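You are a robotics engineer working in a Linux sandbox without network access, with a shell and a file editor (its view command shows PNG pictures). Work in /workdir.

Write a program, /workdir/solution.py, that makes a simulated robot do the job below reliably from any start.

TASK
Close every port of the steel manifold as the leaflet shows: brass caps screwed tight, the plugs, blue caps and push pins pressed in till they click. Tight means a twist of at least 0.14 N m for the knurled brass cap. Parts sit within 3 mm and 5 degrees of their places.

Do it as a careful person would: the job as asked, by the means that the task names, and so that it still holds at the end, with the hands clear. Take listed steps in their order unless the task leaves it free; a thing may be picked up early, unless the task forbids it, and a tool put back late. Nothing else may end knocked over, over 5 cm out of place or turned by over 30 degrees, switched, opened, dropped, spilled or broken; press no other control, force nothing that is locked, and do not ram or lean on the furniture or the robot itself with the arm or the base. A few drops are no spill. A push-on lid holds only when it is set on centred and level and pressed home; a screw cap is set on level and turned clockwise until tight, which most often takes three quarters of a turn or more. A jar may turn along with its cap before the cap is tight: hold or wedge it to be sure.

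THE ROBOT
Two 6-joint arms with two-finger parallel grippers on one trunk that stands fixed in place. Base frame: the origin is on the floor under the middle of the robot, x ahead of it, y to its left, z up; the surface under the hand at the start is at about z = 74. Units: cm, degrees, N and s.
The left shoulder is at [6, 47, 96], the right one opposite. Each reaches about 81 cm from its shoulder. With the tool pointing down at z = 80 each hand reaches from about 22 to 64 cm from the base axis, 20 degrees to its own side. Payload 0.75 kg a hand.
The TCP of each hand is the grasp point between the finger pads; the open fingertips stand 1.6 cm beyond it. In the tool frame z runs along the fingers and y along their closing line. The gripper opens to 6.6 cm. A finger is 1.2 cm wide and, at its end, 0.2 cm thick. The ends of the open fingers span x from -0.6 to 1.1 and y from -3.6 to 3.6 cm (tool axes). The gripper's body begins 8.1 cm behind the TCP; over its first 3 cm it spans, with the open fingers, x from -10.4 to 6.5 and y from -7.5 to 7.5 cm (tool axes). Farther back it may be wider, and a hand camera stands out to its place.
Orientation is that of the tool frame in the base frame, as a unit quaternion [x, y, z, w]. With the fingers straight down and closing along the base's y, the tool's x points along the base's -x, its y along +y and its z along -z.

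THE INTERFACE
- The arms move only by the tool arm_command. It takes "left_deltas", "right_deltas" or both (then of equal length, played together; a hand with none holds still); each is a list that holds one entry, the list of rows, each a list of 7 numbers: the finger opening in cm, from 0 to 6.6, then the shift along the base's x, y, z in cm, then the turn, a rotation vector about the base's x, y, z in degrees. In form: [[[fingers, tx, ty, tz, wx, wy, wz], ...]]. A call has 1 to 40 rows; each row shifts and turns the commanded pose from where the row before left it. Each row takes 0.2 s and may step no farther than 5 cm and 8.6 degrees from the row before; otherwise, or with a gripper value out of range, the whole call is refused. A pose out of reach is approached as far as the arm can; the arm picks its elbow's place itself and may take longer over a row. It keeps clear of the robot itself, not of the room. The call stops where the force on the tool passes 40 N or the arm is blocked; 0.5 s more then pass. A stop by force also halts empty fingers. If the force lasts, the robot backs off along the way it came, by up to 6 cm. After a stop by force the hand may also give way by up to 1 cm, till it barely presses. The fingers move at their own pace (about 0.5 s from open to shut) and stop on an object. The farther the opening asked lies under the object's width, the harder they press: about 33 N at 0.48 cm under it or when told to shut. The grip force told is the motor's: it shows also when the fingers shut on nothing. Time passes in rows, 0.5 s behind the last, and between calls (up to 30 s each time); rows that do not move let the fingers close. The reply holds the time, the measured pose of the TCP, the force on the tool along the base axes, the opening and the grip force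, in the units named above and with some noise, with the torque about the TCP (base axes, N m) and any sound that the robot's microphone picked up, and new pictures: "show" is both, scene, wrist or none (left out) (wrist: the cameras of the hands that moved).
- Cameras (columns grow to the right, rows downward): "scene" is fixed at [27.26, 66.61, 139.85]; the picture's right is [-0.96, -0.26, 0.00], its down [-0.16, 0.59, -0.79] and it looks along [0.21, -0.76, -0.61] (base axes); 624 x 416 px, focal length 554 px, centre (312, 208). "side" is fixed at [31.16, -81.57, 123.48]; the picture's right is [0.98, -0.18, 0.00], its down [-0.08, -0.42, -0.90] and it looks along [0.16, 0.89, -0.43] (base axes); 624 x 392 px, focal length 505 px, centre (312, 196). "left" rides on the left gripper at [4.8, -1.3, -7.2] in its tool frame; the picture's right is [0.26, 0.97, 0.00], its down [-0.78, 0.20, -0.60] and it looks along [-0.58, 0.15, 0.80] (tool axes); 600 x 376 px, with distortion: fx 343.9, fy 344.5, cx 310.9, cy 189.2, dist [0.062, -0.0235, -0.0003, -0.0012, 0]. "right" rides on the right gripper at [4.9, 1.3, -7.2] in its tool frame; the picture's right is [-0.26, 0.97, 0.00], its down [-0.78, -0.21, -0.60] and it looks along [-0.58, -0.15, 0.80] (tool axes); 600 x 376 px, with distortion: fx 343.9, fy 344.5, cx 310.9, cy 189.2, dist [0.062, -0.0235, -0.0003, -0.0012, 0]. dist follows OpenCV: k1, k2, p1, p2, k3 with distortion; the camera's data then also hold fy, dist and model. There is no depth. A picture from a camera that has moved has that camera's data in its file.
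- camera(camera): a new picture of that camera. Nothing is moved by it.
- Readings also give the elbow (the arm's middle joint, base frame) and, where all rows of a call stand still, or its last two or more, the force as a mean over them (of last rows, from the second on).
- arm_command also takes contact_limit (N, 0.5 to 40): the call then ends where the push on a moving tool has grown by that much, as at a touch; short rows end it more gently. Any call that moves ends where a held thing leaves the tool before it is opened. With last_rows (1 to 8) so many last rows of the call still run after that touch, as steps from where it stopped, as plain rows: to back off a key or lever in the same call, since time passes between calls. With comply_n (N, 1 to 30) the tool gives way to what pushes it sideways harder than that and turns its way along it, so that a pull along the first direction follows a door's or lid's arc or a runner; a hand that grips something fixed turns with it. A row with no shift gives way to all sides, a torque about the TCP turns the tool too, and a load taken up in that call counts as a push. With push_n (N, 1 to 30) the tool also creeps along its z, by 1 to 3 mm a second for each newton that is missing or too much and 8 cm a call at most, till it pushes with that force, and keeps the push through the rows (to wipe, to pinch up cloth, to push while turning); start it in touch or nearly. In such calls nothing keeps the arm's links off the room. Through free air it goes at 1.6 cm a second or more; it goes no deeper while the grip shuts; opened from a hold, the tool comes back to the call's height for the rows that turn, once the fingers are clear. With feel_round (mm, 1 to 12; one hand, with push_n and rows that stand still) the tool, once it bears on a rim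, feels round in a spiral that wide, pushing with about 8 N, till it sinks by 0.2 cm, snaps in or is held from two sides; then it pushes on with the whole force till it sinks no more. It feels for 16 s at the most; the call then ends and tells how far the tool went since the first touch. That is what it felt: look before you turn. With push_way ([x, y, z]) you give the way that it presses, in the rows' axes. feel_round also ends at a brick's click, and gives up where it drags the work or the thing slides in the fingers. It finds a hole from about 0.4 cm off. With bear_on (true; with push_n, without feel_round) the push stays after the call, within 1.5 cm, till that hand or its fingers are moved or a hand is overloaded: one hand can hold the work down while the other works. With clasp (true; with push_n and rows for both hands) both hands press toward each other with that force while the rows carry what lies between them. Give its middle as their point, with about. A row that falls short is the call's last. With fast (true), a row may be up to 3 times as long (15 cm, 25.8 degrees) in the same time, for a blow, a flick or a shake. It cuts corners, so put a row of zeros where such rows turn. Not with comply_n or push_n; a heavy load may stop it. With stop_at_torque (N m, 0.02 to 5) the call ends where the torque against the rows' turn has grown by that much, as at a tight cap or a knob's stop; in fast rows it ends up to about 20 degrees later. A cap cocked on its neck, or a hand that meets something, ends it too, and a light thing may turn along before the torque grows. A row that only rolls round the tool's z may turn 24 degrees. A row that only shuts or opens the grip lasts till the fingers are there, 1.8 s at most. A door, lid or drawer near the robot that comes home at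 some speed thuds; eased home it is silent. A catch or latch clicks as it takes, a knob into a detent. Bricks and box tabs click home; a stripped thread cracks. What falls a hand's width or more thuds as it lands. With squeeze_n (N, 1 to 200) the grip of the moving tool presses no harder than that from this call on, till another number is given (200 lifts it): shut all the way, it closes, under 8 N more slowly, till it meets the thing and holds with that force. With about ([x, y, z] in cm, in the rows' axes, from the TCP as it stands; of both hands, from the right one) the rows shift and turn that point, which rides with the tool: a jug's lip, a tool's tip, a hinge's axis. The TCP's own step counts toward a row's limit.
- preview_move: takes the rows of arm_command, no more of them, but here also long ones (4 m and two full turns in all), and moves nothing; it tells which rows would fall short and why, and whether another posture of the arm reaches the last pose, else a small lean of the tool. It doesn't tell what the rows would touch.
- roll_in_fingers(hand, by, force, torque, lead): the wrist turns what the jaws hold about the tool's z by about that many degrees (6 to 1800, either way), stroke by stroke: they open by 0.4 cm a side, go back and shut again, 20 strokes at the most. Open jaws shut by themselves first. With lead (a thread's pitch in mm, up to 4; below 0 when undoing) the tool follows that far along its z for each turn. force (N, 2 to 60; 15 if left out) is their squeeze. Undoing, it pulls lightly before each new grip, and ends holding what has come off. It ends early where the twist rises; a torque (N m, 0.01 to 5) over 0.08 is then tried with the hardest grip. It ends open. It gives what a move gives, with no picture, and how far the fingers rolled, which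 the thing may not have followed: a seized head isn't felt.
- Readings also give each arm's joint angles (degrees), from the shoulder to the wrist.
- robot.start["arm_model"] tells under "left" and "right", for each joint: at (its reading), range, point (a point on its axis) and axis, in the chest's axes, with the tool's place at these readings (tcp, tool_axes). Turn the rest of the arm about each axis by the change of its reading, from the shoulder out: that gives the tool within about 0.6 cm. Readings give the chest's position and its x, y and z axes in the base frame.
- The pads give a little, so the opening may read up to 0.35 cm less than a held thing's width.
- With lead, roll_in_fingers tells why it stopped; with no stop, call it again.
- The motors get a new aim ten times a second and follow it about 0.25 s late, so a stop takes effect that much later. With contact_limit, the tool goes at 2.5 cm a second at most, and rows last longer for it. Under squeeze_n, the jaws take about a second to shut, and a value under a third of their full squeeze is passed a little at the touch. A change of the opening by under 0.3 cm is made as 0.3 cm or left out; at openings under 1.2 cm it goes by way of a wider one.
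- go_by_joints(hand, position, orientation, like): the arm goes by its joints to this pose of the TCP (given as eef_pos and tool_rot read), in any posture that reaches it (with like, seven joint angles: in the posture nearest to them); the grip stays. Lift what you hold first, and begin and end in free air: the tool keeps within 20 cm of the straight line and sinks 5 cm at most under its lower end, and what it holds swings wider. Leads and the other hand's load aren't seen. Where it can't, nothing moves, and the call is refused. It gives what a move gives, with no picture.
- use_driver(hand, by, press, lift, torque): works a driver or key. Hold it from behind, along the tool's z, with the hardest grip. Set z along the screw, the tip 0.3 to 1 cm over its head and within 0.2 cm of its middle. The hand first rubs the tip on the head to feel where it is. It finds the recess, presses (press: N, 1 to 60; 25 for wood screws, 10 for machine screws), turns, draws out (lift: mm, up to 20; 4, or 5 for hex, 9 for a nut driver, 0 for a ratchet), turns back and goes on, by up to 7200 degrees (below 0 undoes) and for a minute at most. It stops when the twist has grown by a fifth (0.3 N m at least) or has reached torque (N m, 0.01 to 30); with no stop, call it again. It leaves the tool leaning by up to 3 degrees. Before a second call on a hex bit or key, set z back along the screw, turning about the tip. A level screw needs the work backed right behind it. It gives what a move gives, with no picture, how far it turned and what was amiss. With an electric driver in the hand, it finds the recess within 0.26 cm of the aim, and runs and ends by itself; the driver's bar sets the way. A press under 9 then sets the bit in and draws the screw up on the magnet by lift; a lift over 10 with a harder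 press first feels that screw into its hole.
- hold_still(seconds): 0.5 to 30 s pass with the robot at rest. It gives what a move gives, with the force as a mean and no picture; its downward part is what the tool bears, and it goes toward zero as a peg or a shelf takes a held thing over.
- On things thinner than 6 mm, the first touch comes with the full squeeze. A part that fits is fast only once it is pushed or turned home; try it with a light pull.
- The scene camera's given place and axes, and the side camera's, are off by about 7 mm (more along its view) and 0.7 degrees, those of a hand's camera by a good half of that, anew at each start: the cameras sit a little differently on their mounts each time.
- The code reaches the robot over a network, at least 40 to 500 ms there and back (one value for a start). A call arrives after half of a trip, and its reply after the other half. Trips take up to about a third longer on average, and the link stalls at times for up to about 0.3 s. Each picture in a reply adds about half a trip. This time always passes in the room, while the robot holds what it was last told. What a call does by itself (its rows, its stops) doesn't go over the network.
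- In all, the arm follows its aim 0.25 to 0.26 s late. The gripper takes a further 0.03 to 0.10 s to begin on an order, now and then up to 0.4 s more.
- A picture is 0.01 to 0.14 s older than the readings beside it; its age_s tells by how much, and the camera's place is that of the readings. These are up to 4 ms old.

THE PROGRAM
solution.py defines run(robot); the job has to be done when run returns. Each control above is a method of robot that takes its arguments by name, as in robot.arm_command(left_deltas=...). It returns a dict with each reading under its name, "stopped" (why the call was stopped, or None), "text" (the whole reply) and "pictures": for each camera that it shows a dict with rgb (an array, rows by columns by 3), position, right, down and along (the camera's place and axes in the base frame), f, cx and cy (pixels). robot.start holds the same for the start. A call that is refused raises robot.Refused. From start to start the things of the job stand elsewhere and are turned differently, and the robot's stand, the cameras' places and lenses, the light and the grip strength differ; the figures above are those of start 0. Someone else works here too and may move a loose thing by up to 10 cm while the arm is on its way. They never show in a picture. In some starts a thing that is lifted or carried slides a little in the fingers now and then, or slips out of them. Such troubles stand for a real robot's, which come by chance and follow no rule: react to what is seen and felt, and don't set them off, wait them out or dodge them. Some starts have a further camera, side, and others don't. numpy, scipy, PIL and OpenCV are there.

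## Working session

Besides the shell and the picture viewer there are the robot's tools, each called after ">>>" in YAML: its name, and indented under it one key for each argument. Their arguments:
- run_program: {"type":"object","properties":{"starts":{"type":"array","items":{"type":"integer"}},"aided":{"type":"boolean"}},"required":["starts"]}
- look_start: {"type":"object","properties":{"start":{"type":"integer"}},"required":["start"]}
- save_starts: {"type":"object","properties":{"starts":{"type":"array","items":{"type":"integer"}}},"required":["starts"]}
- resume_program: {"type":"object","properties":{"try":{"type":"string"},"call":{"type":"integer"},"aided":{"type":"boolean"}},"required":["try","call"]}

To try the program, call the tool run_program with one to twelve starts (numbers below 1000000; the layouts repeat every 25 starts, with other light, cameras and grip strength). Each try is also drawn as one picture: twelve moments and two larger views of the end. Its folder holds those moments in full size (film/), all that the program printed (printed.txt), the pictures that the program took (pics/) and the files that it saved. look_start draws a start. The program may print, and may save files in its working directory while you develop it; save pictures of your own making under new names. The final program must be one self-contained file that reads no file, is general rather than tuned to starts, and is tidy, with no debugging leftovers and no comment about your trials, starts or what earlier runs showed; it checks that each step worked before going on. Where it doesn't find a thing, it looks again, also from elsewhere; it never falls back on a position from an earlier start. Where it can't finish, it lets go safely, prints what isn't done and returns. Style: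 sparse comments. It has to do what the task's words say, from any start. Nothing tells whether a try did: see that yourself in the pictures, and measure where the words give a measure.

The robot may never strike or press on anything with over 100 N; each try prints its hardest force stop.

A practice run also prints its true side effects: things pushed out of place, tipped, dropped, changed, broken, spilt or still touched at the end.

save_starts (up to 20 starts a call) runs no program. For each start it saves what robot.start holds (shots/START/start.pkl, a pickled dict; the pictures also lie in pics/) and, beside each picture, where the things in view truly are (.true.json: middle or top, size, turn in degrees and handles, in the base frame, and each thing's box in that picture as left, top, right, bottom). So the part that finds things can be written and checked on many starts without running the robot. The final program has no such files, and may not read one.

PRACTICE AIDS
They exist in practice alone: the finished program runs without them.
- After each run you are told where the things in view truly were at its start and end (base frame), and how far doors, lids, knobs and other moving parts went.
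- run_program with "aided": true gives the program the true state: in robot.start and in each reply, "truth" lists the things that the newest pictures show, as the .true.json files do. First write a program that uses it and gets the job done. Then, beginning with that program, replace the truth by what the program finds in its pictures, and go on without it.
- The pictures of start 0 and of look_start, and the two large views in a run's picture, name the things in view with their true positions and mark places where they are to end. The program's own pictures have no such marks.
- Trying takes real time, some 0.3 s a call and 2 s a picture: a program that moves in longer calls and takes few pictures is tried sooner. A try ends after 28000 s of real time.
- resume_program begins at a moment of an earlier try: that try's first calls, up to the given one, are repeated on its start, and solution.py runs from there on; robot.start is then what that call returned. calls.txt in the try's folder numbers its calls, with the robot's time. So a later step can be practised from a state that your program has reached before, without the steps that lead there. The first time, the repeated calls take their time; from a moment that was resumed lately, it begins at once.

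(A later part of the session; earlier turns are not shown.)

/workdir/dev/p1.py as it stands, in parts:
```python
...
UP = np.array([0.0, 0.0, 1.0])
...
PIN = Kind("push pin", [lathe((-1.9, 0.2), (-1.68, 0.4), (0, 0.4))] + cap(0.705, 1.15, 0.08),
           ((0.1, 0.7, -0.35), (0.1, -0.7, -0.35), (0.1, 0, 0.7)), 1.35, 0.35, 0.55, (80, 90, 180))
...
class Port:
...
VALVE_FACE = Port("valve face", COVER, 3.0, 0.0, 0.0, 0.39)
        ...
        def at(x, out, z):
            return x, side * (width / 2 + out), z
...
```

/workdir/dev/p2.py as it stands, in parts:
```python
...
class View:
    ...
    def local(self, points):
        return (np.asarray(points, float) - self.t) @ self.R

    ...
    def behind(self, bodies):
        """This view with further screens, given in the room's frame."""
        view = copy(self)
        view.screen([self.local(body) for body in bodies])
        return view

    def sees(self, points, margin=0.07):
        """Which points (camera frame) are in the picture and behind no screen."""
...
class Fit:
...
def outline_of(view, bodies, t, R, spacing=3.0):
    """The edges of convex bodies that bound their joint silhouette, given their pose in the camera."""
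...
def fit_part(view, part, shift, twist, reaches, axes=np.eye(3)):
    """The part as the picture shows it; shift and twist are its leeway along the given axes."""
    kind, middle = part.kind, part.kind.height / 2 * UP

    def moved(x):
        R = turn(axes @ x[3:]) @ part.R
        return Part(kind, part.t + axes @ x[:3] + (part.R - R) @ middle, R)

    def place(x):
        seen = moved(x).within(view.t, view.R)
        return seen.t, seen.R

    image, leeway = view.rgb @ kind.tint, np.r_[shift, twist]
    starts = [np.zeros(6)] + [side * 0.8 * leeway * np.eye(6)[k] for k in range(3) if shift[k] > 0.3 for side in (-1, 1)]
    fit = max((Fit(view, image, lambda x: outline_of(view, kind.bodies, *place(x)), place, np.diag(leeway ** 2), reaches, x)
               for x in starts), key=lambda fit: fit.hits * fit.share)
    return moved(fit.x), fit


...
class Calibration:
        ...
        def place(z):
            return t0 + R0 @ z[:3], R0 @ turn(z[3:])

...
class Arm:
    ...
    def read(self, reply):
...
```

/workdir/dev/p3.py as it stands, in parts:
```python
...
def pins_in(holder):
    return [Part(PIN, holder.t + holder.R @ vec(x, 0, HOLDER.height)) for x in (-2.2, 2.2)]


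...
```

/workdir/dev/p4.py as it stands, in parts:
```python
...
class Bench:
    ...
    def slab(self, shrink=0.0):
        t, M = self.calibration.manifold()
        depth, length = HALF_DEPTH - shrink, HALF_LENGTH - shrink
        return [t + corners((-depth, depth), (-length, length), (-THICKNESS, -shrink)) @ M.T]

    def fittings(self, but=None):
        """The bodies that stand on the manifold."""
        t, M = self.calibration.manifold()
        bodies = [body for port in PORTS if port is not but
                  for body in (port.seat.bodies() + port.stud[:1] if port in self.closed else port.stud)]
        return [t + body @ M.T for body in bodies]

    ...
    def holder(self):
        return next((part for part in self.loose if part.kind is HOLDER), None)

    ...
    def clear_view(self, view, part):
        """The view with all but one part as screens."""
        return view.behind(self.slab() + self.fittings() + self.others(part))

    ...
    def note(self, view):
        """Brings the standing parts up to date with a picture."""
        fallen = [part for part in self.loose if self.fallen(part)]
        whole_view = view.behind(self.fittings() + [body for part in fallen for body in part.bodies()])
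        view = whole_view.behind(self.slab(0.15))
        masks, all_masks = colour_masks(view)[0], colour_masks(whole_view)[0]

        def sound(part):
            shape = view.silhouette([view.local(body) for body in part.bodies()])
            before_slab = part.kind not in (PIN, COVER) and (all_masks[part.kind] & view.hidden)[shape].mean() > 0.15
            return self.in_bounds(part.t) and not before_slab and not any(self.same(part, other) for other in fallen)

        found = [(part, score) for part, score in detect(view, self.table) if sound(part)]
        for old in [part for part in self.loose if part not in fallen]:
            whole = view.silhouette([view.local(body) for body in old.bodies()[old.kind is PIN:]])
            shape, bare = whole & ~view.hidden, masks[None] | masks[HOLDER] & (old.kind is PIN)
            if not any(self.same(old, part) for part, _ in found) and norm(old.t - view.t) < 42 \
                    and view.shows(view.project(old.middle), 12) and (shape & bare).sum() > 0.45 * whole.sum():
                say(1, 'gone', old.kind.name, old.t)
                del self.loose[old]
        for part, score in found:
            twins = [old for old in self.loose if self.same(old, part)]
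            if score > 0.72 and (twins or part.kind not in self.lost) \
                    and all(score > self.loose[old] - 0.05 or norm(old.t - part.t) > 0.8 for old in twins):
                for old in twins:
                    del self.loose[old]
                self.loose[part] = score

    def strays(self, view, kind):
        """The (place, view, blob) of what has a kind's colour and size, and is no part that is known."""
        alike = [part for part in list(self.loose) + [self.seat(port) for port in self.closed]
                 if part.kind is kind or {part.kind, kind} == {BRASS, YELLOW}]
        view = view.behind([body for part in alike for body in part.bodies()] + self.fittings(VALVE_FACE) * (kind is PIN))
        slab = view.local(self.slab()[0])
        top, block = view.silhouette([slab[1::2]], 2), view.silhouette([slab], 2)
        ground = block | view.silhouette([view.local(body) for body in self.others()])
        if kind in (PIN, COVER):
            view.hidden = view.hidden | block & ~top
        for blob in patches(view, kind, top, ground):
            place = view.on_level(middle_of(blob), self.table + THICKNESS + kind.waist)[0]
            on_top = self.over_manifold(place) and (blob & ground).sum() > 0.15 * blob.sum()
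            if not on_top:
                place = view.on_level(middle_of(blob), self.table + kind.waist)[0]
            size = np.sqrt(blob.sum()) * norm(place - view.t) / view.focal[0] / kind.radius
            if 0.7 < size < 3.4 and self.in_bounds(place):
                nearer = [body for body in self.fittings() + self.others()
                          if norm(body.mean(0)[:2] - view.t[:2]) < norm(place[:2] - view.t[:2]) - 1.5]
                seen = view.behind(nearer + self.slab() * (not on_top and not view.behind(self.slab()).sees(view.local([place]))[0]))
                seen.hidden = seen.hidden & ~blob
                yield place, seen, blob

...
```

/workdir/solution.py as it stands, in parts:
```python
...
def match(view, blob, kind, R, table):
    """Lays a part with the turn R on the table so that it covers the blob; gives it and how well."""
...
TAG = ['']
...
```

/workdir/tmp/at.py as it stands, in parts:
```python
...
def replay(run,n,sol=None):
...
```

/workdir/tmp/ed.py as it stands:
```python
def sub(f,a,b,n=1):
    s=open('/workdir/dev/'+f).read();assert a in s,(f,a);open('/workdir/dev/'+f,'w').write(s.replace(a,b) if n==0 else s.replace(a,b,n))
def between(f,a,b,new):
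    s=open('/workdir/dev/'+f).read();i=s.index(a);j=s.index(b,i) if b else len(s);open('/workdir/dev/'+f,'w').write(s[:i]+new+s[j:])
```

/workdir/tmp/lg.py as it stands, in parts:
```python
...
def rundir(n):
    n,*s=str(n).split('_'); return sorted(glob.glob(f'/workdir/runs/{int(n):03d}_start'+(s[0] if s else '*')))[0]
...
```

View /workdir/runs/034_start227/film.png

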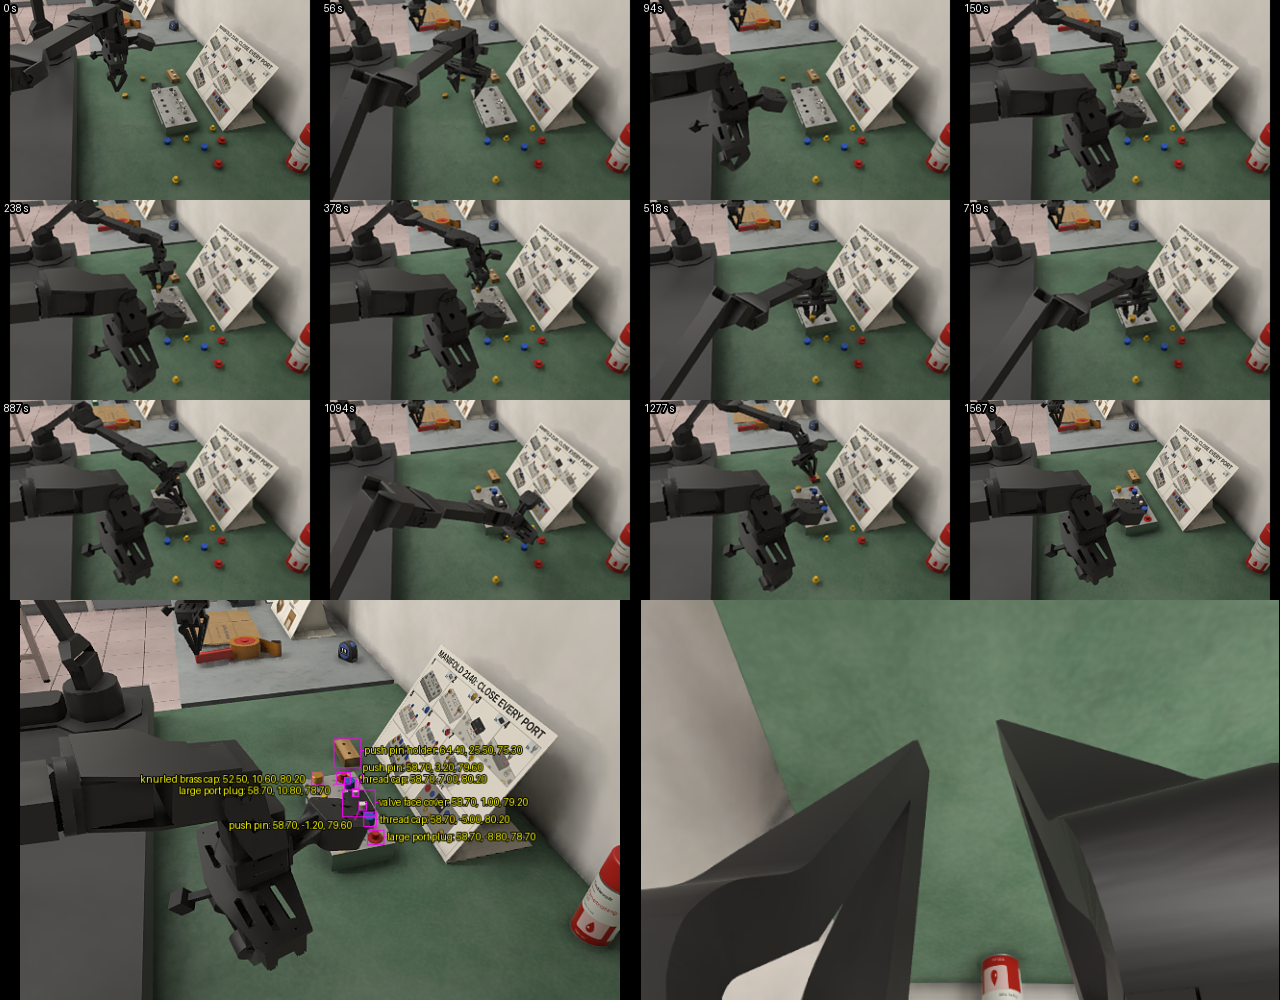

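```bash
cd /workdir; tmp/sd 34_227 590 660; echo; tmp/sd 34_244 490 560
```

```text
[591] SEATED Y 76 0.76 [0.06 0.06 0.09] TRUE-me [-0.06 -0.06 -0.04] z[79.3, 81.0] yaw -59.0 tilt 0
[591] PLAN red plug 5.68 right 16.0 0.0 [62.37 -27.96 73.91] (array([37. , -2. , 74.02]), 0.0)
[597] sink 3.2 65 0.8 [0.09 0.08 -0.09 -0. -0. 0.] at [62.45 -27.82 73.93] TRUE-me [-0.1 -0.04 0.11] z[74.0, 76.5] yaw -110.0 tilt 0
[599] sink 1.7 72 0.77 [-0.01 -0.01 -0.08 -0. -0. -0.] at [62.44 -27.83 73.94] TRUE-me [-0.09 -0.03 0.1] z[74.0, 76.5] yaw -110.0 tilt 0
[601] sink 0.7 80 0.82 [0.02 0.01 -0.09 -0. -0. 0.] at [62.47 -27.81 73.92] TRUE-me [-0.12 -0.04 0.11] z[74.0, 76.5] yaw -110.0 tilt 0
[603] sink 0 74 0.73 [0. -0.02 -0.08 -0. -0. 0.] at [62.47 -27.83 73.93] TRUE-me [-0.12 -0.03 0.1] z[74.0, 76.5] yaw -110.0 tilt 0
[605] gripped 1.37 off [-0.04 -0. -0.01] [-0.09 0.18 -0.3]
[607] held 1 51 0.85 [-0. 0. -0.02 -0.09 -1.04 0.02] at [62.48 -27.76 77.11] TRUE-me [-0.12 0.03 0.03] z[77.1, 79.8] yaw -110.0 tilt 2
[612] held 1 52 0.88 [-0.01 -0. 0.02 -0.08 0.15 0.02] at [36.91 -1.76 76.49] TRUE-me [-0.01 -0.12 0.05] z[76.4, 79.2] yaw -73.0 tilt 3
[614] held 1 51 0.88 [0.01 -0. 0.01 -0.07 0.13 0.01] at [36.96 -1.98 74.92] TRUE-me [0.02 -0.04 0.01] z[74.9, 77.5] yaw -72.0 tilt 1
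[616] held 1 46 0.78 [-0. 0. -0.01 -0.04 0.5 0.] at [37.03 -1.98 74.36] TRUE-me [0.04 -0.05 0.08] z[74.4, 77.0] yaw -73.0 tilt 1
[623] PLAN red plug 1.81 left 24.0 0.0 [37.03 -2.03 74.02] None
[629] sink 3.2 0 0.0 [0. 0. 0. 0. 0. 0.] at [37.03 -1.94 74.02] TRUE-me [-0.51 8.7 0.02] z[74.0, 76.6] yaw -73.0 tilt 0
[631] sink 1.7 0 0.0 [0. 0. 0. 0. 0. 0.] at [37.03 -1.94 74.02] TRUE-me [-0.51 8.7 0.02] z[74.0, 76.6] yaw -73.0 tilt 0
[631] TROUBLE the red plug is no longer where it was
[631] recover left [37.35 -1.6 79.35] 3.38
[644] pose 75.12 (12, np.int64(0), 0, np.float64(74.01516076746152)) [0.96 0.94 0.94]
[644] examined red plug 3 0.95 [36.49 6.73 74.02] 0.0 0.0 TRUE-me [0.04 0.02 0.02] z[74.0, 76.6] yaw -73.0 tilt 0
[644] found 0.95 [36. 7. 74.] 0
[644] PLAN red plug 1.88 left 20.0 0.0 [36.49 6.73 74.02] None
[649] sink 3.2 64 0.86 [0.09 -0.08 -0.08 -0. 0. 0.] at [36.58 6.67 73.93] TRUE-me [-0.06 0.08 0.1] z[74.0, 76.6] yaw -73.0 tilt 0
[651] sink 1.7 86 0.88 [0. -0. -0.08 -0. 0. 0.] at [36.59 6.67 73.94] TRUE-me [-0.06 0.09 0.1] z[74.0, 76.6] yaw -73.0 tilt 0
[653] sink 0.7 84 0.82 [0.02 0.03 -0.08 -0. -0. -0.] at [36.6 6.7 73.94] TRUE-me [-0.08 0.06 0.1] z[74.0, 76.6] yaw -73.0 tilt 0
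[655] sink 0 93 0.88 [-0.01 -0.01 -0.08 -0. 0. 0.] at [36.59 6.69 73.93] TRUE-me [-0.06 0.07 0.1] z[74.0, 76.6] yaw -73.0 tilt 0
[657] gripped 1.37 off [0.02 -0. -0.01] [-0.03 0.06 -0.09]
[659] held 1 63 0.9 [0.01 0.01 -0.04 0.01 -0.74 -0.] at [36.76 6.44 77.43] TRUE-me [-0.02 -0. 0.01] z[77.4, 80.0] yaw -73.0 tilt 1

[491] held 1 46 0.71 [-0.01 0.01 -0.08 -0.01 2.02 0.] at [66.75 21.8 79.55] TRUE-me [-0. -0.01 -0.03] z[77.7, 80.7] yaw -91.0 tilt 1
[495] held 1 43 0.67 [0. -0.01 0.01 -0.04 0.14 0.03] at [59.62 -0.36 84.96] TRUE-me [-0.07 0.03 -0.04] z[83.0, 86.2] yaw -111.0 tilt 7
[495] manifold fit 15 1.0 [0.01 0. 0. 0. -0.01 0.]
[497] held 2.5 42 0.66 [0.1 -0.01 -0.08 -0.27 -7.2 0.21] at [59.5 -0.37 83.84] TRUE-me [0.02 -0.04 -0.02] z[81.9, 85.1] yaw -111.0 tilt 5
[497] manifold fit 25 0.93 [0. 0.01 -0. 0.01 -0.01 -0.01]
[499] held 1 53 0.82 [-0.09 -0. 0.09 0.08 6.37 -0.07] at [59.32 -0.66 82.7] TRUE-me [-0.03 -0.02 0.02] z[80.8, 83.9] yaw -111.0 tilt 3
[499] manifold fit 54 0.95 [0.01 0. 0. 0.02 0.01 -0.01]
[501] held 1 48 0.74 [0. 0. -0.01 0.11 0.32 -0.1] at [59.08 -0.67 82.17] TRUE-me [-0.01 0.01 -0.04] z[80.3, 83.4] yaw -111.0 tilt 1
[501] manifold fit 46 0.85 [-0.01 -0.02 0.01 -0.04 0.02 0.]
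[502] entry [-0.07 0.11 1.58]
[503] lower 1.58 [-0.09 0.13 1.47] 
[504] lower 1.27 [0.01 0.03 1.38] 
[505] lower 0.95 [0.19 -0.14 1.29] 
[506] press 2 [0.08 -0.07 1.2] None
[507] press 5 [-0.06 0.12 0.77] None
[508] press 8 [-0.06 0.1 0.49] None
[509] press 11 [-0.04 0.06 -0.1] heard: snap None
[514] SEATED right pin hole 31 0.76 [0.04 0.01 0.05] TRUE-me [-0.04 -0.01 0.02] z[78.0, 81.1] yaw -111.0 tilt 1
[514] PLAN push pin 4.63 left 36.0 0.0 [66.61 17.42 76.56] None
[517] pin 15 1.0 [0.01 -0.15 -0.] TRUE-me [-0.03 0.01 -0.03] z[74.7, 77.7] yaw -90.0 tilt 0
[522] sink 1.7 17 0.35 [0.37 -0.11 0.12 -0. 0. 0.] at [67.16 17.27 76.69] TRUE-me [-0.4 0.12 -0.16] z[74.7, 77.7] yaw -90.0 tilt 0
[522] TROUBLE the push pin is no longer where it was
[522] recover left [66.4 17.89 80.44] 3.2
[533] pose 77.49 (316, np.int64(120), 0, None) [0.76 0.97 0.96]
[533] examined push pin 3 0.9 [66.52 17.54 77.47] 120.0 -44.0 TRUE-me [0.47 -0.37 -1.48] z[74.7, 77.7] yaw -90.0 tilt 0
[533] found 0.9 [67. 18. 77.] 120
[533] PLAN push pin 16.2 left 150.0 0.0 [66.52 17.54 77.47] (array([37.24, 2.41, 75.11]), 119.99999999999999)
[537] sink 3.2 22 0.32 [-0.19 0.33 -0. 0. 0. -3.91] at [66.35 17.9 77.47] TRUE-me [0.62 -0.74 -1.48] z[74.7, 77.7] yaw -90.0 tilt 0
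[539] sink 1.7 22 0.29 [-0.18 0.33 -0. 0. 0. -6.99] at [66.38 17.91 77.47] TRUE-me [0.58 -0.77 -1.48] z[74.7, 77.7] yaw -90.0 tilt 0
[539] TROUBLE the push pin is no longer where it was
[539] recover left [66.31 18.14 80.12] 3.0
[550] pose 77.52 (316, np.int64(120), 0, np.float64(76.56531217267595)) [0.7 0.98 0.97]
[550] examined push pin 3 0.89 [66.3 17.75 77.71] 120.0 -44.0 TRUE-me [0.69 -0.58 -1.73] z[74.7, 77.7] yaw -90.0 tilt 0
[550] found 0.89 [66. 18. 78.] 120
[550] PLAN push pin 13.32 left 150.0 0.0 [66.3 17.75 77.71] (array([34.76, -1.59, 75.11]), 119.99999999999999)
[553] sink 3.2 28 0.53 [-0.02 0.1 -0. 0. 0. 2.09] at [66.26 17.84 77.71] TRUE-me [0.73 -0.66 -1.73] z[74.7, 77.7] yaw -90.0 tilt 0
[555] sink 1.7 26 0.54 [-0.04 0.01 0. -0. -0. 0.41] at [66.22 17.85 77.71] TRUE-me [0.78 -0.67 -1.73] z[74.7, 77.7] yaw -90.0 tilt 0
[557] sink 0.7 20 0.48 [-0.04 0.01 -0. -0. -0. -0.04] at [66.18 17.86 77.71] TRUE-me [0.81 -0.68 -1.73] z[74.7, 77.7] yaw -90.0 tilt 0
[559] sink 0 9 0.21 [0.01 -0.02 0. -0. -0. -0.] at [66.2 17.84 77.71] TRUE-me [0.8 -0.66 -1.73] z[74.7, 77.7] yaw -90.0 tilt 0
```

```bash
cd /workdir; cat tmp/lg.py; cat tmp/at.py; tmp/sd 34_244 478 491; python3 tmp/lg.py 34_244 3 0.8 479-489 515-533
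```

```text
import pickle,cv2,numpy as np,sys,glob
def rundir(n):
    n,*s=str(n).split('_'); return sorted(glob.glob(f'/workdir/runs/{int(n):03d}_start'+(s[0] if s else '*')))[0]
def load(n):
    st,L,N=pickle.load(open(rundir(n)+'/log.pkl','rb'))
    return st,L,N
def picture(L,i,cam=None):
    P=L[i-1][3]['pictures']; cam=cam or [c for c in P if c in('left','right')][0]
    p=dict(P[cam]); p['rgb']=cv2.imdecode(p['rgb'],1); p['cam']=cam
    return p
def sheet(ims,cols,out,scale=1):
    h=max(i.shape[0] for i in ims);w=max(i.shape[1] for i in ims)
    rows=(len(ims)+cols-1)//cols
    S=np.zeros((rows*h,cols*w,3),np.uint8)
    for k,i in enumerate(ims):
        S[k//cols*h:k//cols*h+i.shape[0],k%cols*w:k%cols*w+i.shape[1]]=i
    if scale!=1:S=cv2.resize(S,None,fx=scale,fy=scale,interpolation=cv2.INTER_AREA if scale<1 else cv2.INTER_CUBIC)
    cv2.imwrite(out,S)
def pic(L,i,cam=None,rot=True):
    i=min(withpics(L),key=lambda k:abs(k-i-.1))
    p=picture(L,i,cam)
    im=np.ascontiguousarray(p['rgb'][:,:,::-1])
    if rot and p['cam'] in('left','right'): im=np.ascontiguousarray(im[::-1,::-1])
    cv2.putText(im,f'{i} {L[i-1][1]}',(4,16),0,.55,(0,0,255),2); return im
def withpics(L,a=1,b=10**9):
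    return [i+1 for i,l in enumerate(L) if l[3].get('pictures') and a<=i+1<=b]
if __name__=='__main__':
    st,L,N=load(sys.argv[1])
    ims=[]
    for a in sys.argv[4:]:
        if '-' in a:
            lo,hi=map(int,a.split('-')); ims+=[pic(L,i,list(L[i-1][3]['pictures'])[0]) for i in withpics(L,lo,hi)]
        else:
            i,*c=a.split(':'); ims.append(pic(L,int(i),*c))
    sheet(ims,int(sys.argv[2]),'/workdir/tmp/a.png',float(sys.argv[3]))
"""exec'd helper: replay(run,n) -> (G, job, frames)"""
import sys,os; sys.path.insert(0,'/workdir/tmp')
from lg import *
def replay(run,n,sol=None):
    os.environ['SOL']=sol or rundir(run)+'/solution.py'
    sys.argv=[0,run,0,n];E={}
    exec(open('/workdir/tmp/rp.py').read().split("Fit=G['Fit']")[0],E)
    G=E['G'];G['say']=lambda *a:None
    try:G['main'](G['Spy'](E['F']))
    except E['End']:
        tb=sys.exc_info()[2];frames=[]
        while tb:frames.append(tb.tb_frame);tb=tb.tb_next
    job=next(f.f_locals['job'] for f in frames if 'job' in f.f_locals)
    return G,job,{f.f_code.co_name:f.f_locals for f in frames}
[478] pin 13 0.93 [0.2 -0.05 -0.] TRUE-me [0.12 0.02 -0.03] z[74.7, 77.7] yaw -91.0 tilt 0
[483] sink 1.7 28 0.7 [0.14 -0.01 0.01 -0. 0. -0.] at [66.95 21.76 76.56] TRUE-me [-0.02 0.03 -0.04] z[74.7, 77.7] yaw -91.0 tilt 0
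[485] sink 0.7 31 0.79 [0.01 -0.02 -0.03 0. -0. 0.] at [66.96 21.74 76.53] TRUE-me [-0.03 0.05 -0.] z[74.7, 77.7] yaw -91.0 tilt 0
[487] sink 0 35 0.88 [-0.01 0.02 -0.02 0. -0. -0.] at [66.95 21.76 76.54] TRUE-me [-0.02 0.03 -0.01] z[74.7, 77.7] yaw -91.0 tilt 0
[489] gripped 1.24 off [0.11 0. -0.08] [0.24 0.35 0.28]
[491] held 1 46 0.71 [-0.01 0.01 -0.08 -0.01 2.02 0.] at [66.75 21.8 79.55] TRUE-me [-0. -0.01 -0.03] z[77.7, 80.7] yaw -91.0 tilt 1
```

View /workdir/tmp/a.png

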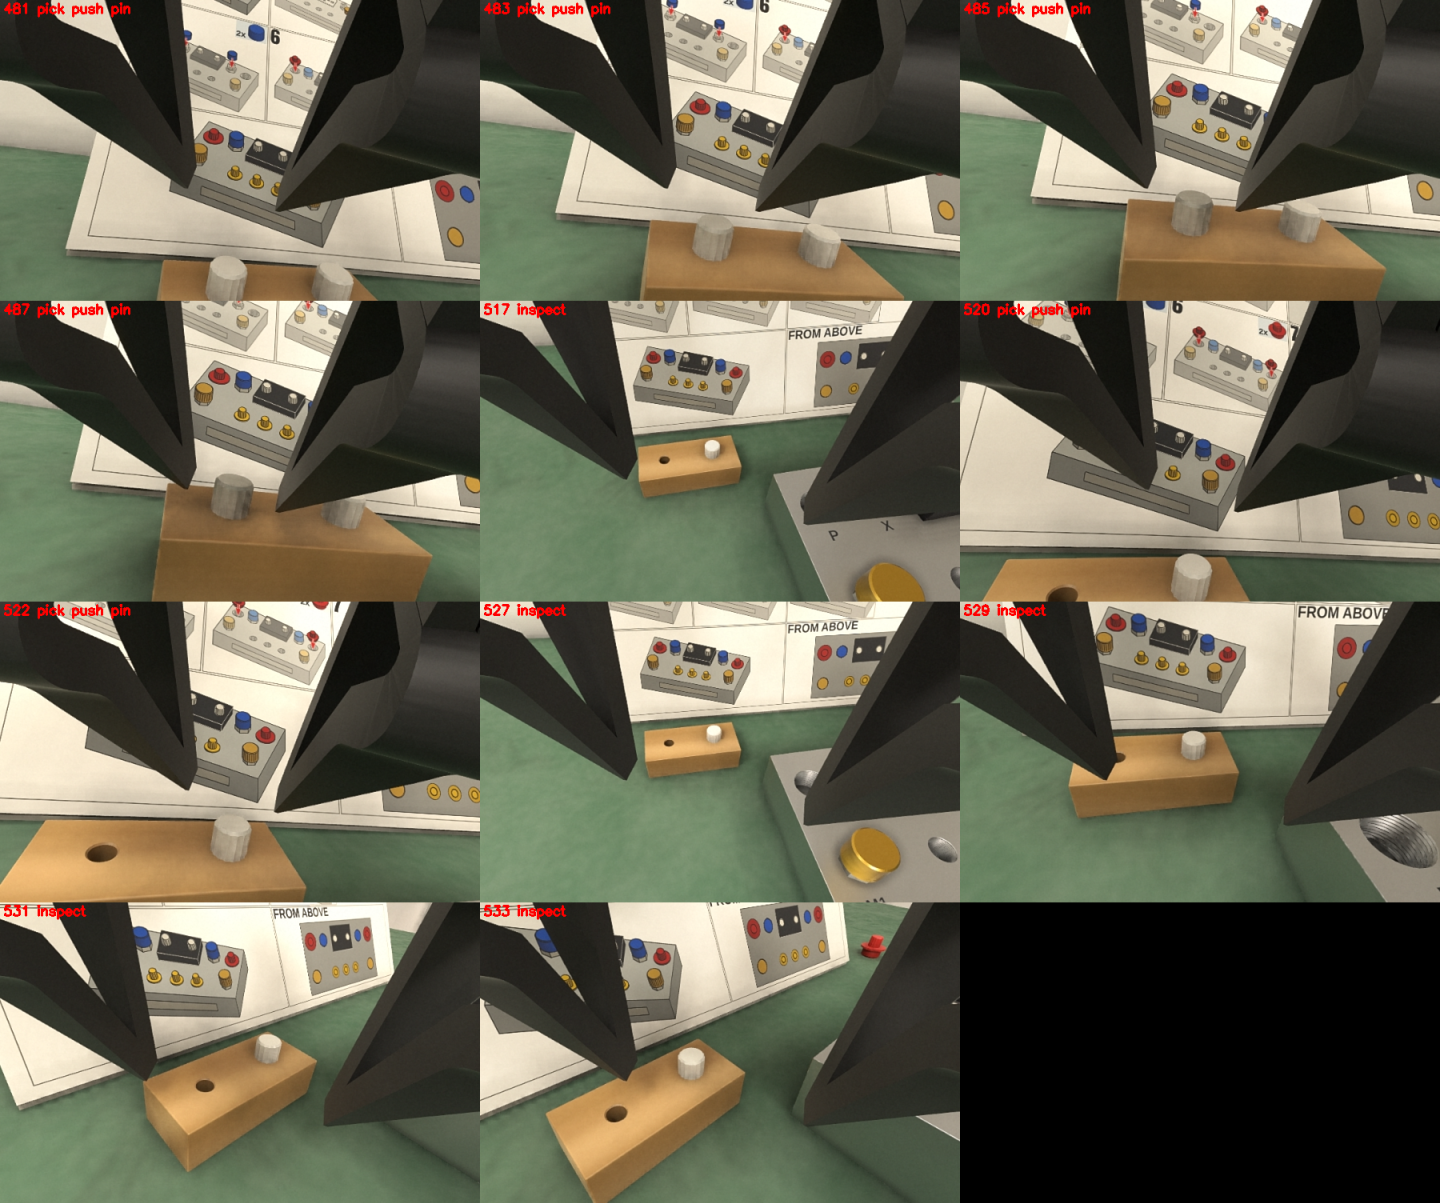

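```bash
cd /workdir; cat tmp/rp.py | head -50; cat > tmp/q.py <<'E'
exec(open('/workdir/tmp/at.py').read())
G,job,F=replay('34_244','522')
print(F.keys())
b=job.bench
print([(p.kind.name,p.t.round(2),round(s,2),round(G['heading'](p.R[:,0]))) for p,s in b.loose.items()])
E
python3 tmp/q.py 2>&1 | tail
```

```text
"""python3 tmp/rp.py RUN [from to cols scale]: replays solution.py on a log and draws the fits made between two calls."""
import sys; sys.path.insert(0,'/workdir/tmp')
from lg import *
import lg,os
st,L,N=load(sys.argv[1])
lo,hi=(int(sys.argv[2]),int(sys.argv[3])) if len(sys.argv)>3 else (0,-1)
G={'__name__':'sol'};exec(compile(open(os.environ.get('SOL','/workdir/solution.py')).read(),'solution.py','exec'),G)
class End(BaseException):pass
class Fake:
    class Refused(Exception):pass
    def __init__(s):s.start=st;s.i=0
    def __getattr__(s,name):
        def call(**kw):
            if s.i>=len(L) or 0<hi<=s.i:raise End
            n,tag,k,r,_=L[s.i];s.i+=1
            if n!=name or set(k)!=set(kw):print('DIVERGED at',s.i,n,name,set(k)^set(kw));raise End
            r=dict(r)
            if r.get('pictures'):r['pictures']={c:dict(p,rgb=cv2.imdecode(p['rgb'],1)) for c,p in r['pictures'].items()}
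            return r
        return call
F=Fake();ims=[]
Fit=G['Fit'];init=Fit.__init__
def spy(self,view,image,outline,place,cov,reaches,start=None,*a,**k):
    init(self,view,image,outline,place,cov,reaches,start,*a,**k)
    if lo<=F.i<=hi:
        im=cv2.resize(view.rgb.astype(np.uint8)[:,:,::-1],None,fx=2,fy=2,interpolation=cv2.INTER_CUBIC);U=[]
        for x,col in((np.zeros(len(self.x)) if start is None else start,(255,128,0)),(self.x,(255,0,255))):
            P=outline(x)[0];t,R=place(x);P=t+P@R.T
            for u,s in zip(view.pixels(P),view.sees(P)):
                if s:cv2.circle(im,tuple(np.rint(u*2+.5).astype(int).tolist()),1+(x is self.x),col,-1);U.append(u)
        if os.environ.get('CROP') and U:
            c=(np.mean(U,0)*2).astype(int);r=int(os.environ['CROP']);im=np.pad(im,((r,r),(r,r),(0,0)))[c[1]:c[1]+2*r,c[0]:c[0]+2*r]
        im=np.ascontiguousarray(im[::-1,::-1]);cv2.putText(im,f'{F.i} h{self.hits} s{self.share:.2f}',(4,30),0,1,(0,0,255),2);ims.append(im)
Fit.__init__=spy
try:G['main'](G['Spy'](F))
except End:pass
except Exception:
    import traceback;traceback.print_exc()
if ims:sheet(ims[-int(os.environ.get('LAST',24)):],int(sys.argv[4]),'/workdir/tmp/a.png',float(sys.argv[5]))
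dict_keys(['replay', 'run', 'work', 'close', 'persist', 'recover', 'grip', 'send', 'call'])
[('red plug', array([ 63.12, -19.23,  73.98]), np.float64(0.97), 0), ('red plug', array([ 71.11, -19.06,  73.98]), np.float64(0.95), 0), ('blue cap', array([ 46.1 , -22.17,  73.98]), np.float64(0.96), 0), ('yellow plug', array([ 51.78, -18.38,  73.98]), np.float64(0.92), 0), ('yellow plug', array([ 56.63, -24.75,  73.98]), np.float64(0.9), 0), ('yellow plug', array([ 57.49, -32.17,  73.98]), np.float64(0.91), 0), ('blue cap', array([ 40.33, -17.29,  73.98]), np.float64(0.97), 0), ('pin holder', array([66.78, 19.73, 73.97]), np.float64(0.97), 90)]
```

```bash
cd /workdir; CROP=110 python3 tmp/rp.py 34_244 517 523 5 1.2; grep -h "sink" runs/034*/said.txt | awk '$0~/z\[74.7, 77.7\]/{print $3,$4,$5}' | sort -k3 -n | head -20 | tr '\n' ';'
```

```text
0 9 0.21;1.7 22 0.29;3.2 22 0.32;1.7 17 0.35;0 20 0.44;0.7 20 0.48;0.7 26 0.49;0 21 0.51;0 27 0.51;0 22 0.52;0 24 0.53;3.2 28 0.53;1.7 26 0.54;0 24 0.55;0.7 24 0.55;0 23 0.56;0 26 0.63;0 27 0.66;0 29 0.67;0 29 0.67;
```

View /workdir/tmp/a.png

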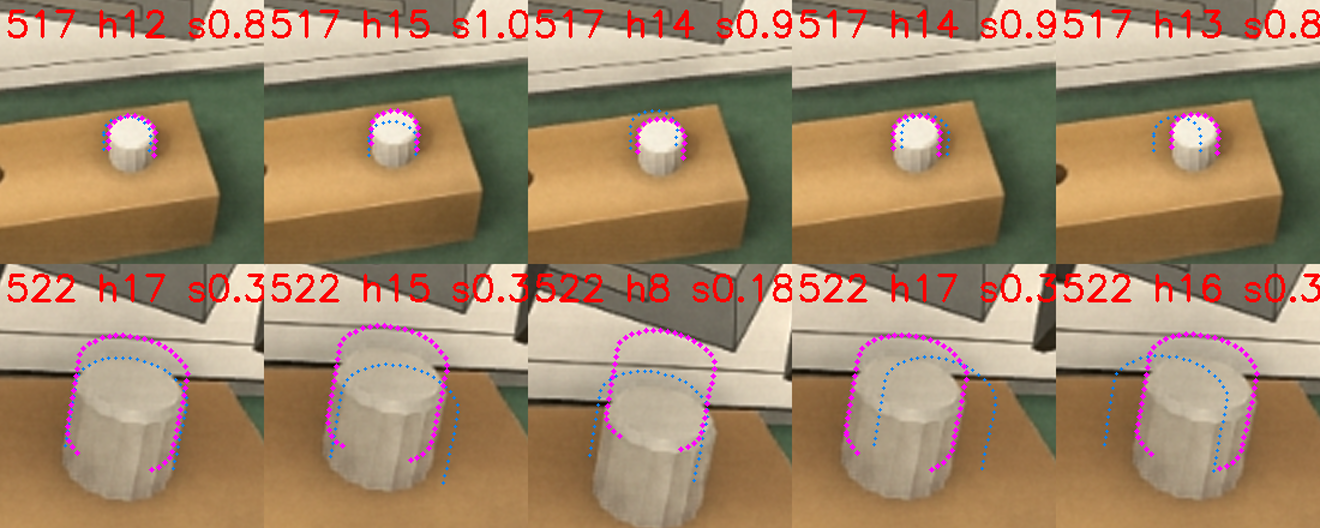

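```bash
cd /workdir/tmp; cat > e.py <<'E'
from ed import *
sub('p2.py','''    kind, middle = part.kind, part.kind.height / 2 * UP

''','''    kind, middle = part.kind, part.kind.height / 2 * UP
    shank_hidden = kind is PIN and not view.sees(view.local([part.t - part.R[:, 2]]))[0]
    bodies = kind.bodies[1:] if shank_hidden else kind.bodies

''')
sub('p2.py','outline_of(view, kind.bodies, *place(x))','outline_of(view, bodies, *place(x))')
sub('p4.py','''        """The view with all but one part as screens."""
        return view.behind(self.slab() + self.fittings() + self.others(part))''','''        """The view with all but one part as screens, a pin's holder lowered so as not to hide the head's rim."""
        others = [body - 0.3 * (part.kind is PIN) * UP for body in self.others(part)]
        return view.behind(self.slab() + self.fittings() + others)''')
sub('p4.py','(twins or part.kind not in self.lost)','(twins or part.kind is PIN or part.kind not in self.lost)')
E
python3 e.py; cd ..; dev/mk p1.py p2.py p3.py p4.py p5.py; cat > tmp/q.py <<'E'
exec(open('/workdir/tmp/at.py').read())
run=sys.argv[1]
old=[l for l in open(rundir(run)+'/said.txt') if 'z[74.7, 77.7]' in l and (' sink ' in l or ' pin ' in l)]
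last=int(old[-1][1:].split(']')[0]) if run!='34_244' else 523
os.environ['SOL']='/workdir/solution.py';sys.argv=[0,run,0,last+1];E={}
exec(open('/workdir/tmp/rp.py').read().split("Fit=G['Fit']")[0],E);G=E['G']
try:G['main'](G['Spy'](E['F']))
except E['End']:pass
import re
def short(l):
    a=l.split();k=2+(a[1]=='sink');return ' '.join(a[:k+2])+' '+re.sub(' +',' ',l.split('TRUE-me')[1].split(' z[')[0])
new=[l for l in G['SAID'] if 'z[74.7, 77.7]' in l and (' sink ' in l or ' pin ' in l)]
for a,b in zip(old,new):print(short(a),'|',short(b))
E
(python3 tmp/q.py 34_244 > tmp/o1.txt 2>&1; python3 tmp/q.py 34_243 >> tmp/o1.txt 2>&1) & (python3 tmp/q.py 34_233 >tmp/o2.txt 2>&1; python3 tmp/q.py 34_260 >>tmp/o2.txt 2>&1); wait; cat tmp/o1.txt tmp/o2.txt
```

```text
DIVERGED at 524 arm_command arm_command {'show'}
[478] pin 13 0.93  [ 0.12 0.02 -0.03] | [478] pin 23 0.96  [ 0.08 0.03 -0.03]
[483] sink 1.7 28 0.7  [-0.02 0.03 -0.04] | [483] sink 1.7 43 0.7  [ 0.07 0.01 -0.06]
[485] sink 0.7 31 0.79  [-0.03 0.05 -0. ] | [485] sink 0.7 54 0.89  [-0.04 0.05 -0. ]
[487] sink 0 35 0.88  [-0.02 0.03 -0.01] | [487] sink 0 50 0.81  [-0.02 0.03 -0.01]
[517] pin 15 1.0  [-0.03 0.01 -0.03] | [517] pin 20 0.8  [-0.05 0.03 -0.03]
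[522] sink 1.7 17 0.35  [-0.4 0.12 -0.16] | [522] sink 1.7 45 0.75  [-0.1 0.02 0.01]
[406] pin 14 0.93  [-0.02 -0.1 -0.03] | [406] pin 21 0.88  [-0.04 -0.1 -0.03]
[411] sink 1.7 36 0.88  [-0. -0.08 -0.04] | [411] sink 1.7 50 0.79  [-0.06 -0.07 -0.01]
[413] sink 0.7 29 0.74  [-0.07 -0.06 -0.01] | [413] sink 0.7 39 0.64  [-0.08 -0.06 -0.01]
[415] sink 0 23 0.56  [-0.07 -0.07 -0.02] | [415] sink 0 32 0.52  [-0.07 -0.06 -0.02]
[447] pin 13 0.87  [-0.04 -0.02 -0.03] | [447] pin 21 0.84  [-0.06 -0.01 -0.03]
[452] sink 1.7 37 0.92  [-0.04 -0.05 -0.04] | [452] sink 1.7 48 0.77  [-0.07 -0.04 -0.02]
[454] sink 0.7 28 0.68  [-0.02 -0.04 -0.04] | [454] sink 0.7 46 0.74  [-0.06 -0.03 -0.02]
[456] sink 0 27 0.66  [-0.03 -0.06 -0.02] | [456] sink 0 38 0.61  [-0.06 -0.05 -0.01]
[409] pin 16 1.0  [ 0.04 -0.09 -0.03] | [409] pin 22 0.92  [ 0.01 -0.08 -0.03]
[414] sink 1.7 40 0.98  [ 0.03 -0.05 0.03] | [414] sink 1.7 59 0.91  [-0.03 -0.03 0.06]
[416] sink 0.7 30 0.71  [-0. -0.04 0.01] | [416] sink 0.7 45 0.69  [-0.03 -0.04 0.02]
[418] sink 0 21 0.51  [ 0.02 -0.03 0.03] | [418] sink 0 29 0.45  [-0.02 -0.03 0.05]
[449] pin 15 1.0  [-0.01 -0.06 -0.04] | [449] pin 22 0.88  [-0.04 -0.06 -0.03]
[454] sink 1.7 38 0.93  [ 0.01 -0.05 0.02] | [454] sink 1.7 56 0.86  [-0.04 -0.03 0.04]
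[456] sink 0.7 34 0.85  [ 0.03 -0.07 0.04] | [456] sink 0.7 50 0.78  [-0.04 -0.05 0.07]
[458] sink 0 22 0.52  [ 0.04 -0.05 -0. ] | [458] sink 0 30 0.47  [-0.03 -0.03 0.03]
[470] pin 14 1.0  [ 0.06 0. -0.03] | [470] pin 21 0.88  [ 0.03 -0. -0.03]
[473] sink 3.2 33 0.87  [ 0.02 -0.06 0.01] | [473] sink 3.2 53 0.9  [-0.03 -0.1 0.07]
[475] sink 1.7 32 0.82  [-0.05 -0.09 0.02] | [475] sink 1.7 44 0.72  [-0.09 -0.11 0.06]
[477] sink 0.7 27 0.68  [-0.04 -0.08 0.01] | [477] sink 0.7 44 0.68  [-0.07 -0.11 0.04]
[479] sink 0 29 0.67  [-0.03 -0.08 0.02] | [479] sink 0 37 0.55  [-0.06 -0.11 0.04]
[509] pin 13 0.87  [ 0.09 -0.05 -0.03] | [509] pin 22 0.96  [ 0.05 -0.06 -0.03]
[512] sink 3.2 33 0.85  [-0. -0.08 0.01] | [512] sink 3.2 46 0.74  [-0.03 -0.1 0.03]
[514] sink 1.7 34 0.83  [ 0. -0.1 0. ] | [514] sink 1.7 47 0.72  [-0.02 -0.13 0.02]
[516] sink 0.7 35 0.83  [-0.01 -0.1 -0. ] | [516] sink 0.7 47 0.71  [-0.03 -0.12 0.01]
[518] sink 0 33 0.77  [ 0.01 -0.1 -0. ] | [518] sink 0 39 0.58  [-0.01 -0.12 0.01]
```

```bash
cd /workdir/tmp; cat > e.py <<'E'
from ed import *
sub('p4.py','''        view = view.behind([body for part in alike for body in part.bodies()] + self.fittings(VALVE_FACE) * (kind is PIN))
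''','''        alike += pins_in(self.holder()) if kind is PIN and self.holder() else []
        view = view.behind([body for part in alike for body in part.bodies()] + self.fittings(VALVE_FACE) * (kind is PIN))
''')
E
python3 e.py; cd ..; tmp/sd 34_244 560 720 "pose|examined|PLAN|TROUB|gripped|found"; python3 tmp/lg.py 34_244 4 0.6 574-596 820-838
```

```text
[561] gripped 1.24 off [-0.08 -0. -0.07] [0.07 -0.37 -0.11]
[586] pose 76.71 (40, np.int64(162), 0, np.float64(75.36531217267596)) [0.84 0.64 0.29]
[586] examined push pin 3 0.59 [35.51 -2.07 76.65] 162.0 40.0 TRUE-me [0.26 -0.07 -1.53] z[74.0, 77.1] yaw -115.0 tilt 0
[628] pose 80.91 (268, np.int64(80), 0, np.float64(78.85531217267595)) [0.12 0.62]
[628] examined push pin 2 0.37 [56.52 -8.49 79.55] 80.0 -92.0 TRUE-me [2.54 7.37 0.08] z[78.0, 81.1] yaw -111.0 tilt 1
[633] found 0.59 [36. -2. 77.] 162
[633] PLAN push pin 14.17 left 120.0 0.0 [35.51 -2.07 76.65] (array([37.27, 2.47, 74.66]), 80.0)
[638] TROUBLE the push pin is no longer where it was
[650] pose 76.7 (16, np.int64(154), 0, np.float64(75.36531217267596)) [0.77 0.72 0.26]
[650] examined push pin 3 0.58 [35.51 -2.08 76.67] 154.0 16.0 TRUE-me [0.33 -0.09 -1.54] z[74.0, 77.1] yaw -115.0 tilt 0
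[704] pose 80.93 (268, np.int64(80), 0, np.float64(78.85531217267595)) [0.11 0.51]
[704] examined push pin 2 0.31 [56.5 -8.42 79.55] 80.0 -92.0 TRUE-me [2.57 7.3 0.08] z[78.0, 81.1] yaw -111.0 tilt 1
[709] found 0.58 [36. -2. 77.] 154
[709] PLAN push pin 17.49 right 140.0 0.0 [35.51 -2.08 76.67] (array([35.27, -2.48, 74.67]), 88.0)
[719] TROUBLE the push pin is no longer where it was
```

View /workdir/tmp/a.png

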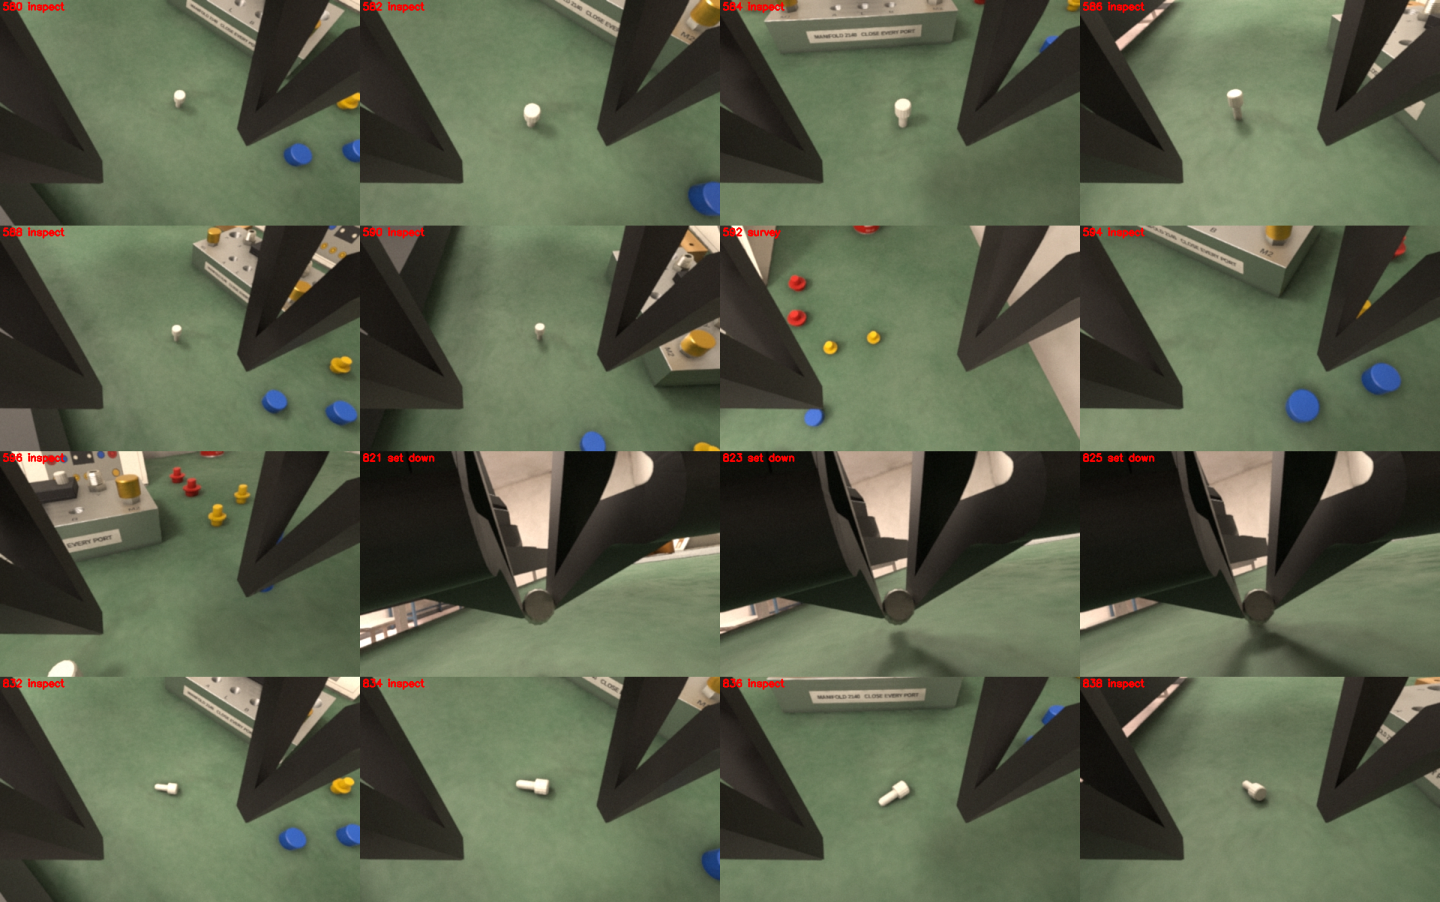

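```bash
cd /workdir; cat > dev/final <<'E'
#!/usr/bin/env python3
import re,ast,builtins
src=''.join(open(f'/workdir/dev/p{k}.py').read().strip('\n')+'\n\n\n' for k in range(1,6)).rstrip('\n')+'\n'
src=''.join(l for l in src.splitlines(True) if not re.match(r'\s*(say\(|TAG\[0\] =)',l))
tree=ast.parse(src)
open('/workdir/solution.py','w').write(src)
loads={n.id for n in ast.walk(tree) if isinstance(n,ast.Name) and isinstance(n.ctx,ast.Load)}
attrs={n.attr for n in ast.walk(tree) if isinstance(n,ast.Attribute) and isinstance(n.ctx,ast.Load)}
defined=set(dir(builtins))
for n in ast.walk(tree):
    if isinstance(n,(ast.FunctionDef,ast.ClassDef)):
        defined.add(n.name)
        if n.name not in loads|attrs and n.name not in('run','__init__'):print('unused def',n.name)
    if isinstance(n,ast.alias):
        defined.add(n.asname or n.name)
        if (n.asname or n.name) not in loads:print('unused import',n.name)
    if isinstance(n,ast.Name) and isinstance(n.ctx,ast.Store):
        defined.add(n.id)
        if n.id not in loads|attrs and n.id!='_':print('unused name',n.id)
    if isinstance(n,ast.Attribute) and isinstance(n.ctx,ast.Store) and n.attr not in attrs:print('unused attr',n.attr)
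    if isinstance(n,ast.arg):defined.add(n.arg)
    if isinstance(n,ast.ExceptHandler) and n.name:defined.add(n.name)
    if isinstance(n,ast.FunctionDef):
        L={m.id for m in ast.walk(n) if isinstance(m,ast.Name) and isinstance(m.ctx,ast.Load)}
        S={m.id for m in ast.walk(n) if isinstance(m,ast.Name) and isinstance(m.ctx,ast.Store)}|{a.arg for a in n.args.args}|{h.name for h in ast.walk(n) if isinstance(h,ast.ExceptHandler) and h.name}
        if S-L-{'_'}:print('unused in',n.name,S-L-{'_'})
print('undefined',loads-defined)
print(len(src.splitlines()),'lines; long:',[(i+1,len(l)) for i,l in enumerate(src.splitlines()) if len(l)>120])
E
chmod +x dev/final; dev/final
```

```text
Traceback (most recent call last):
  File "/workdir/dev/final", line 5, in <module>
    tree=ast.parse(src)
IndentationError: expected an indented block after 'except' statement on line 1753
```

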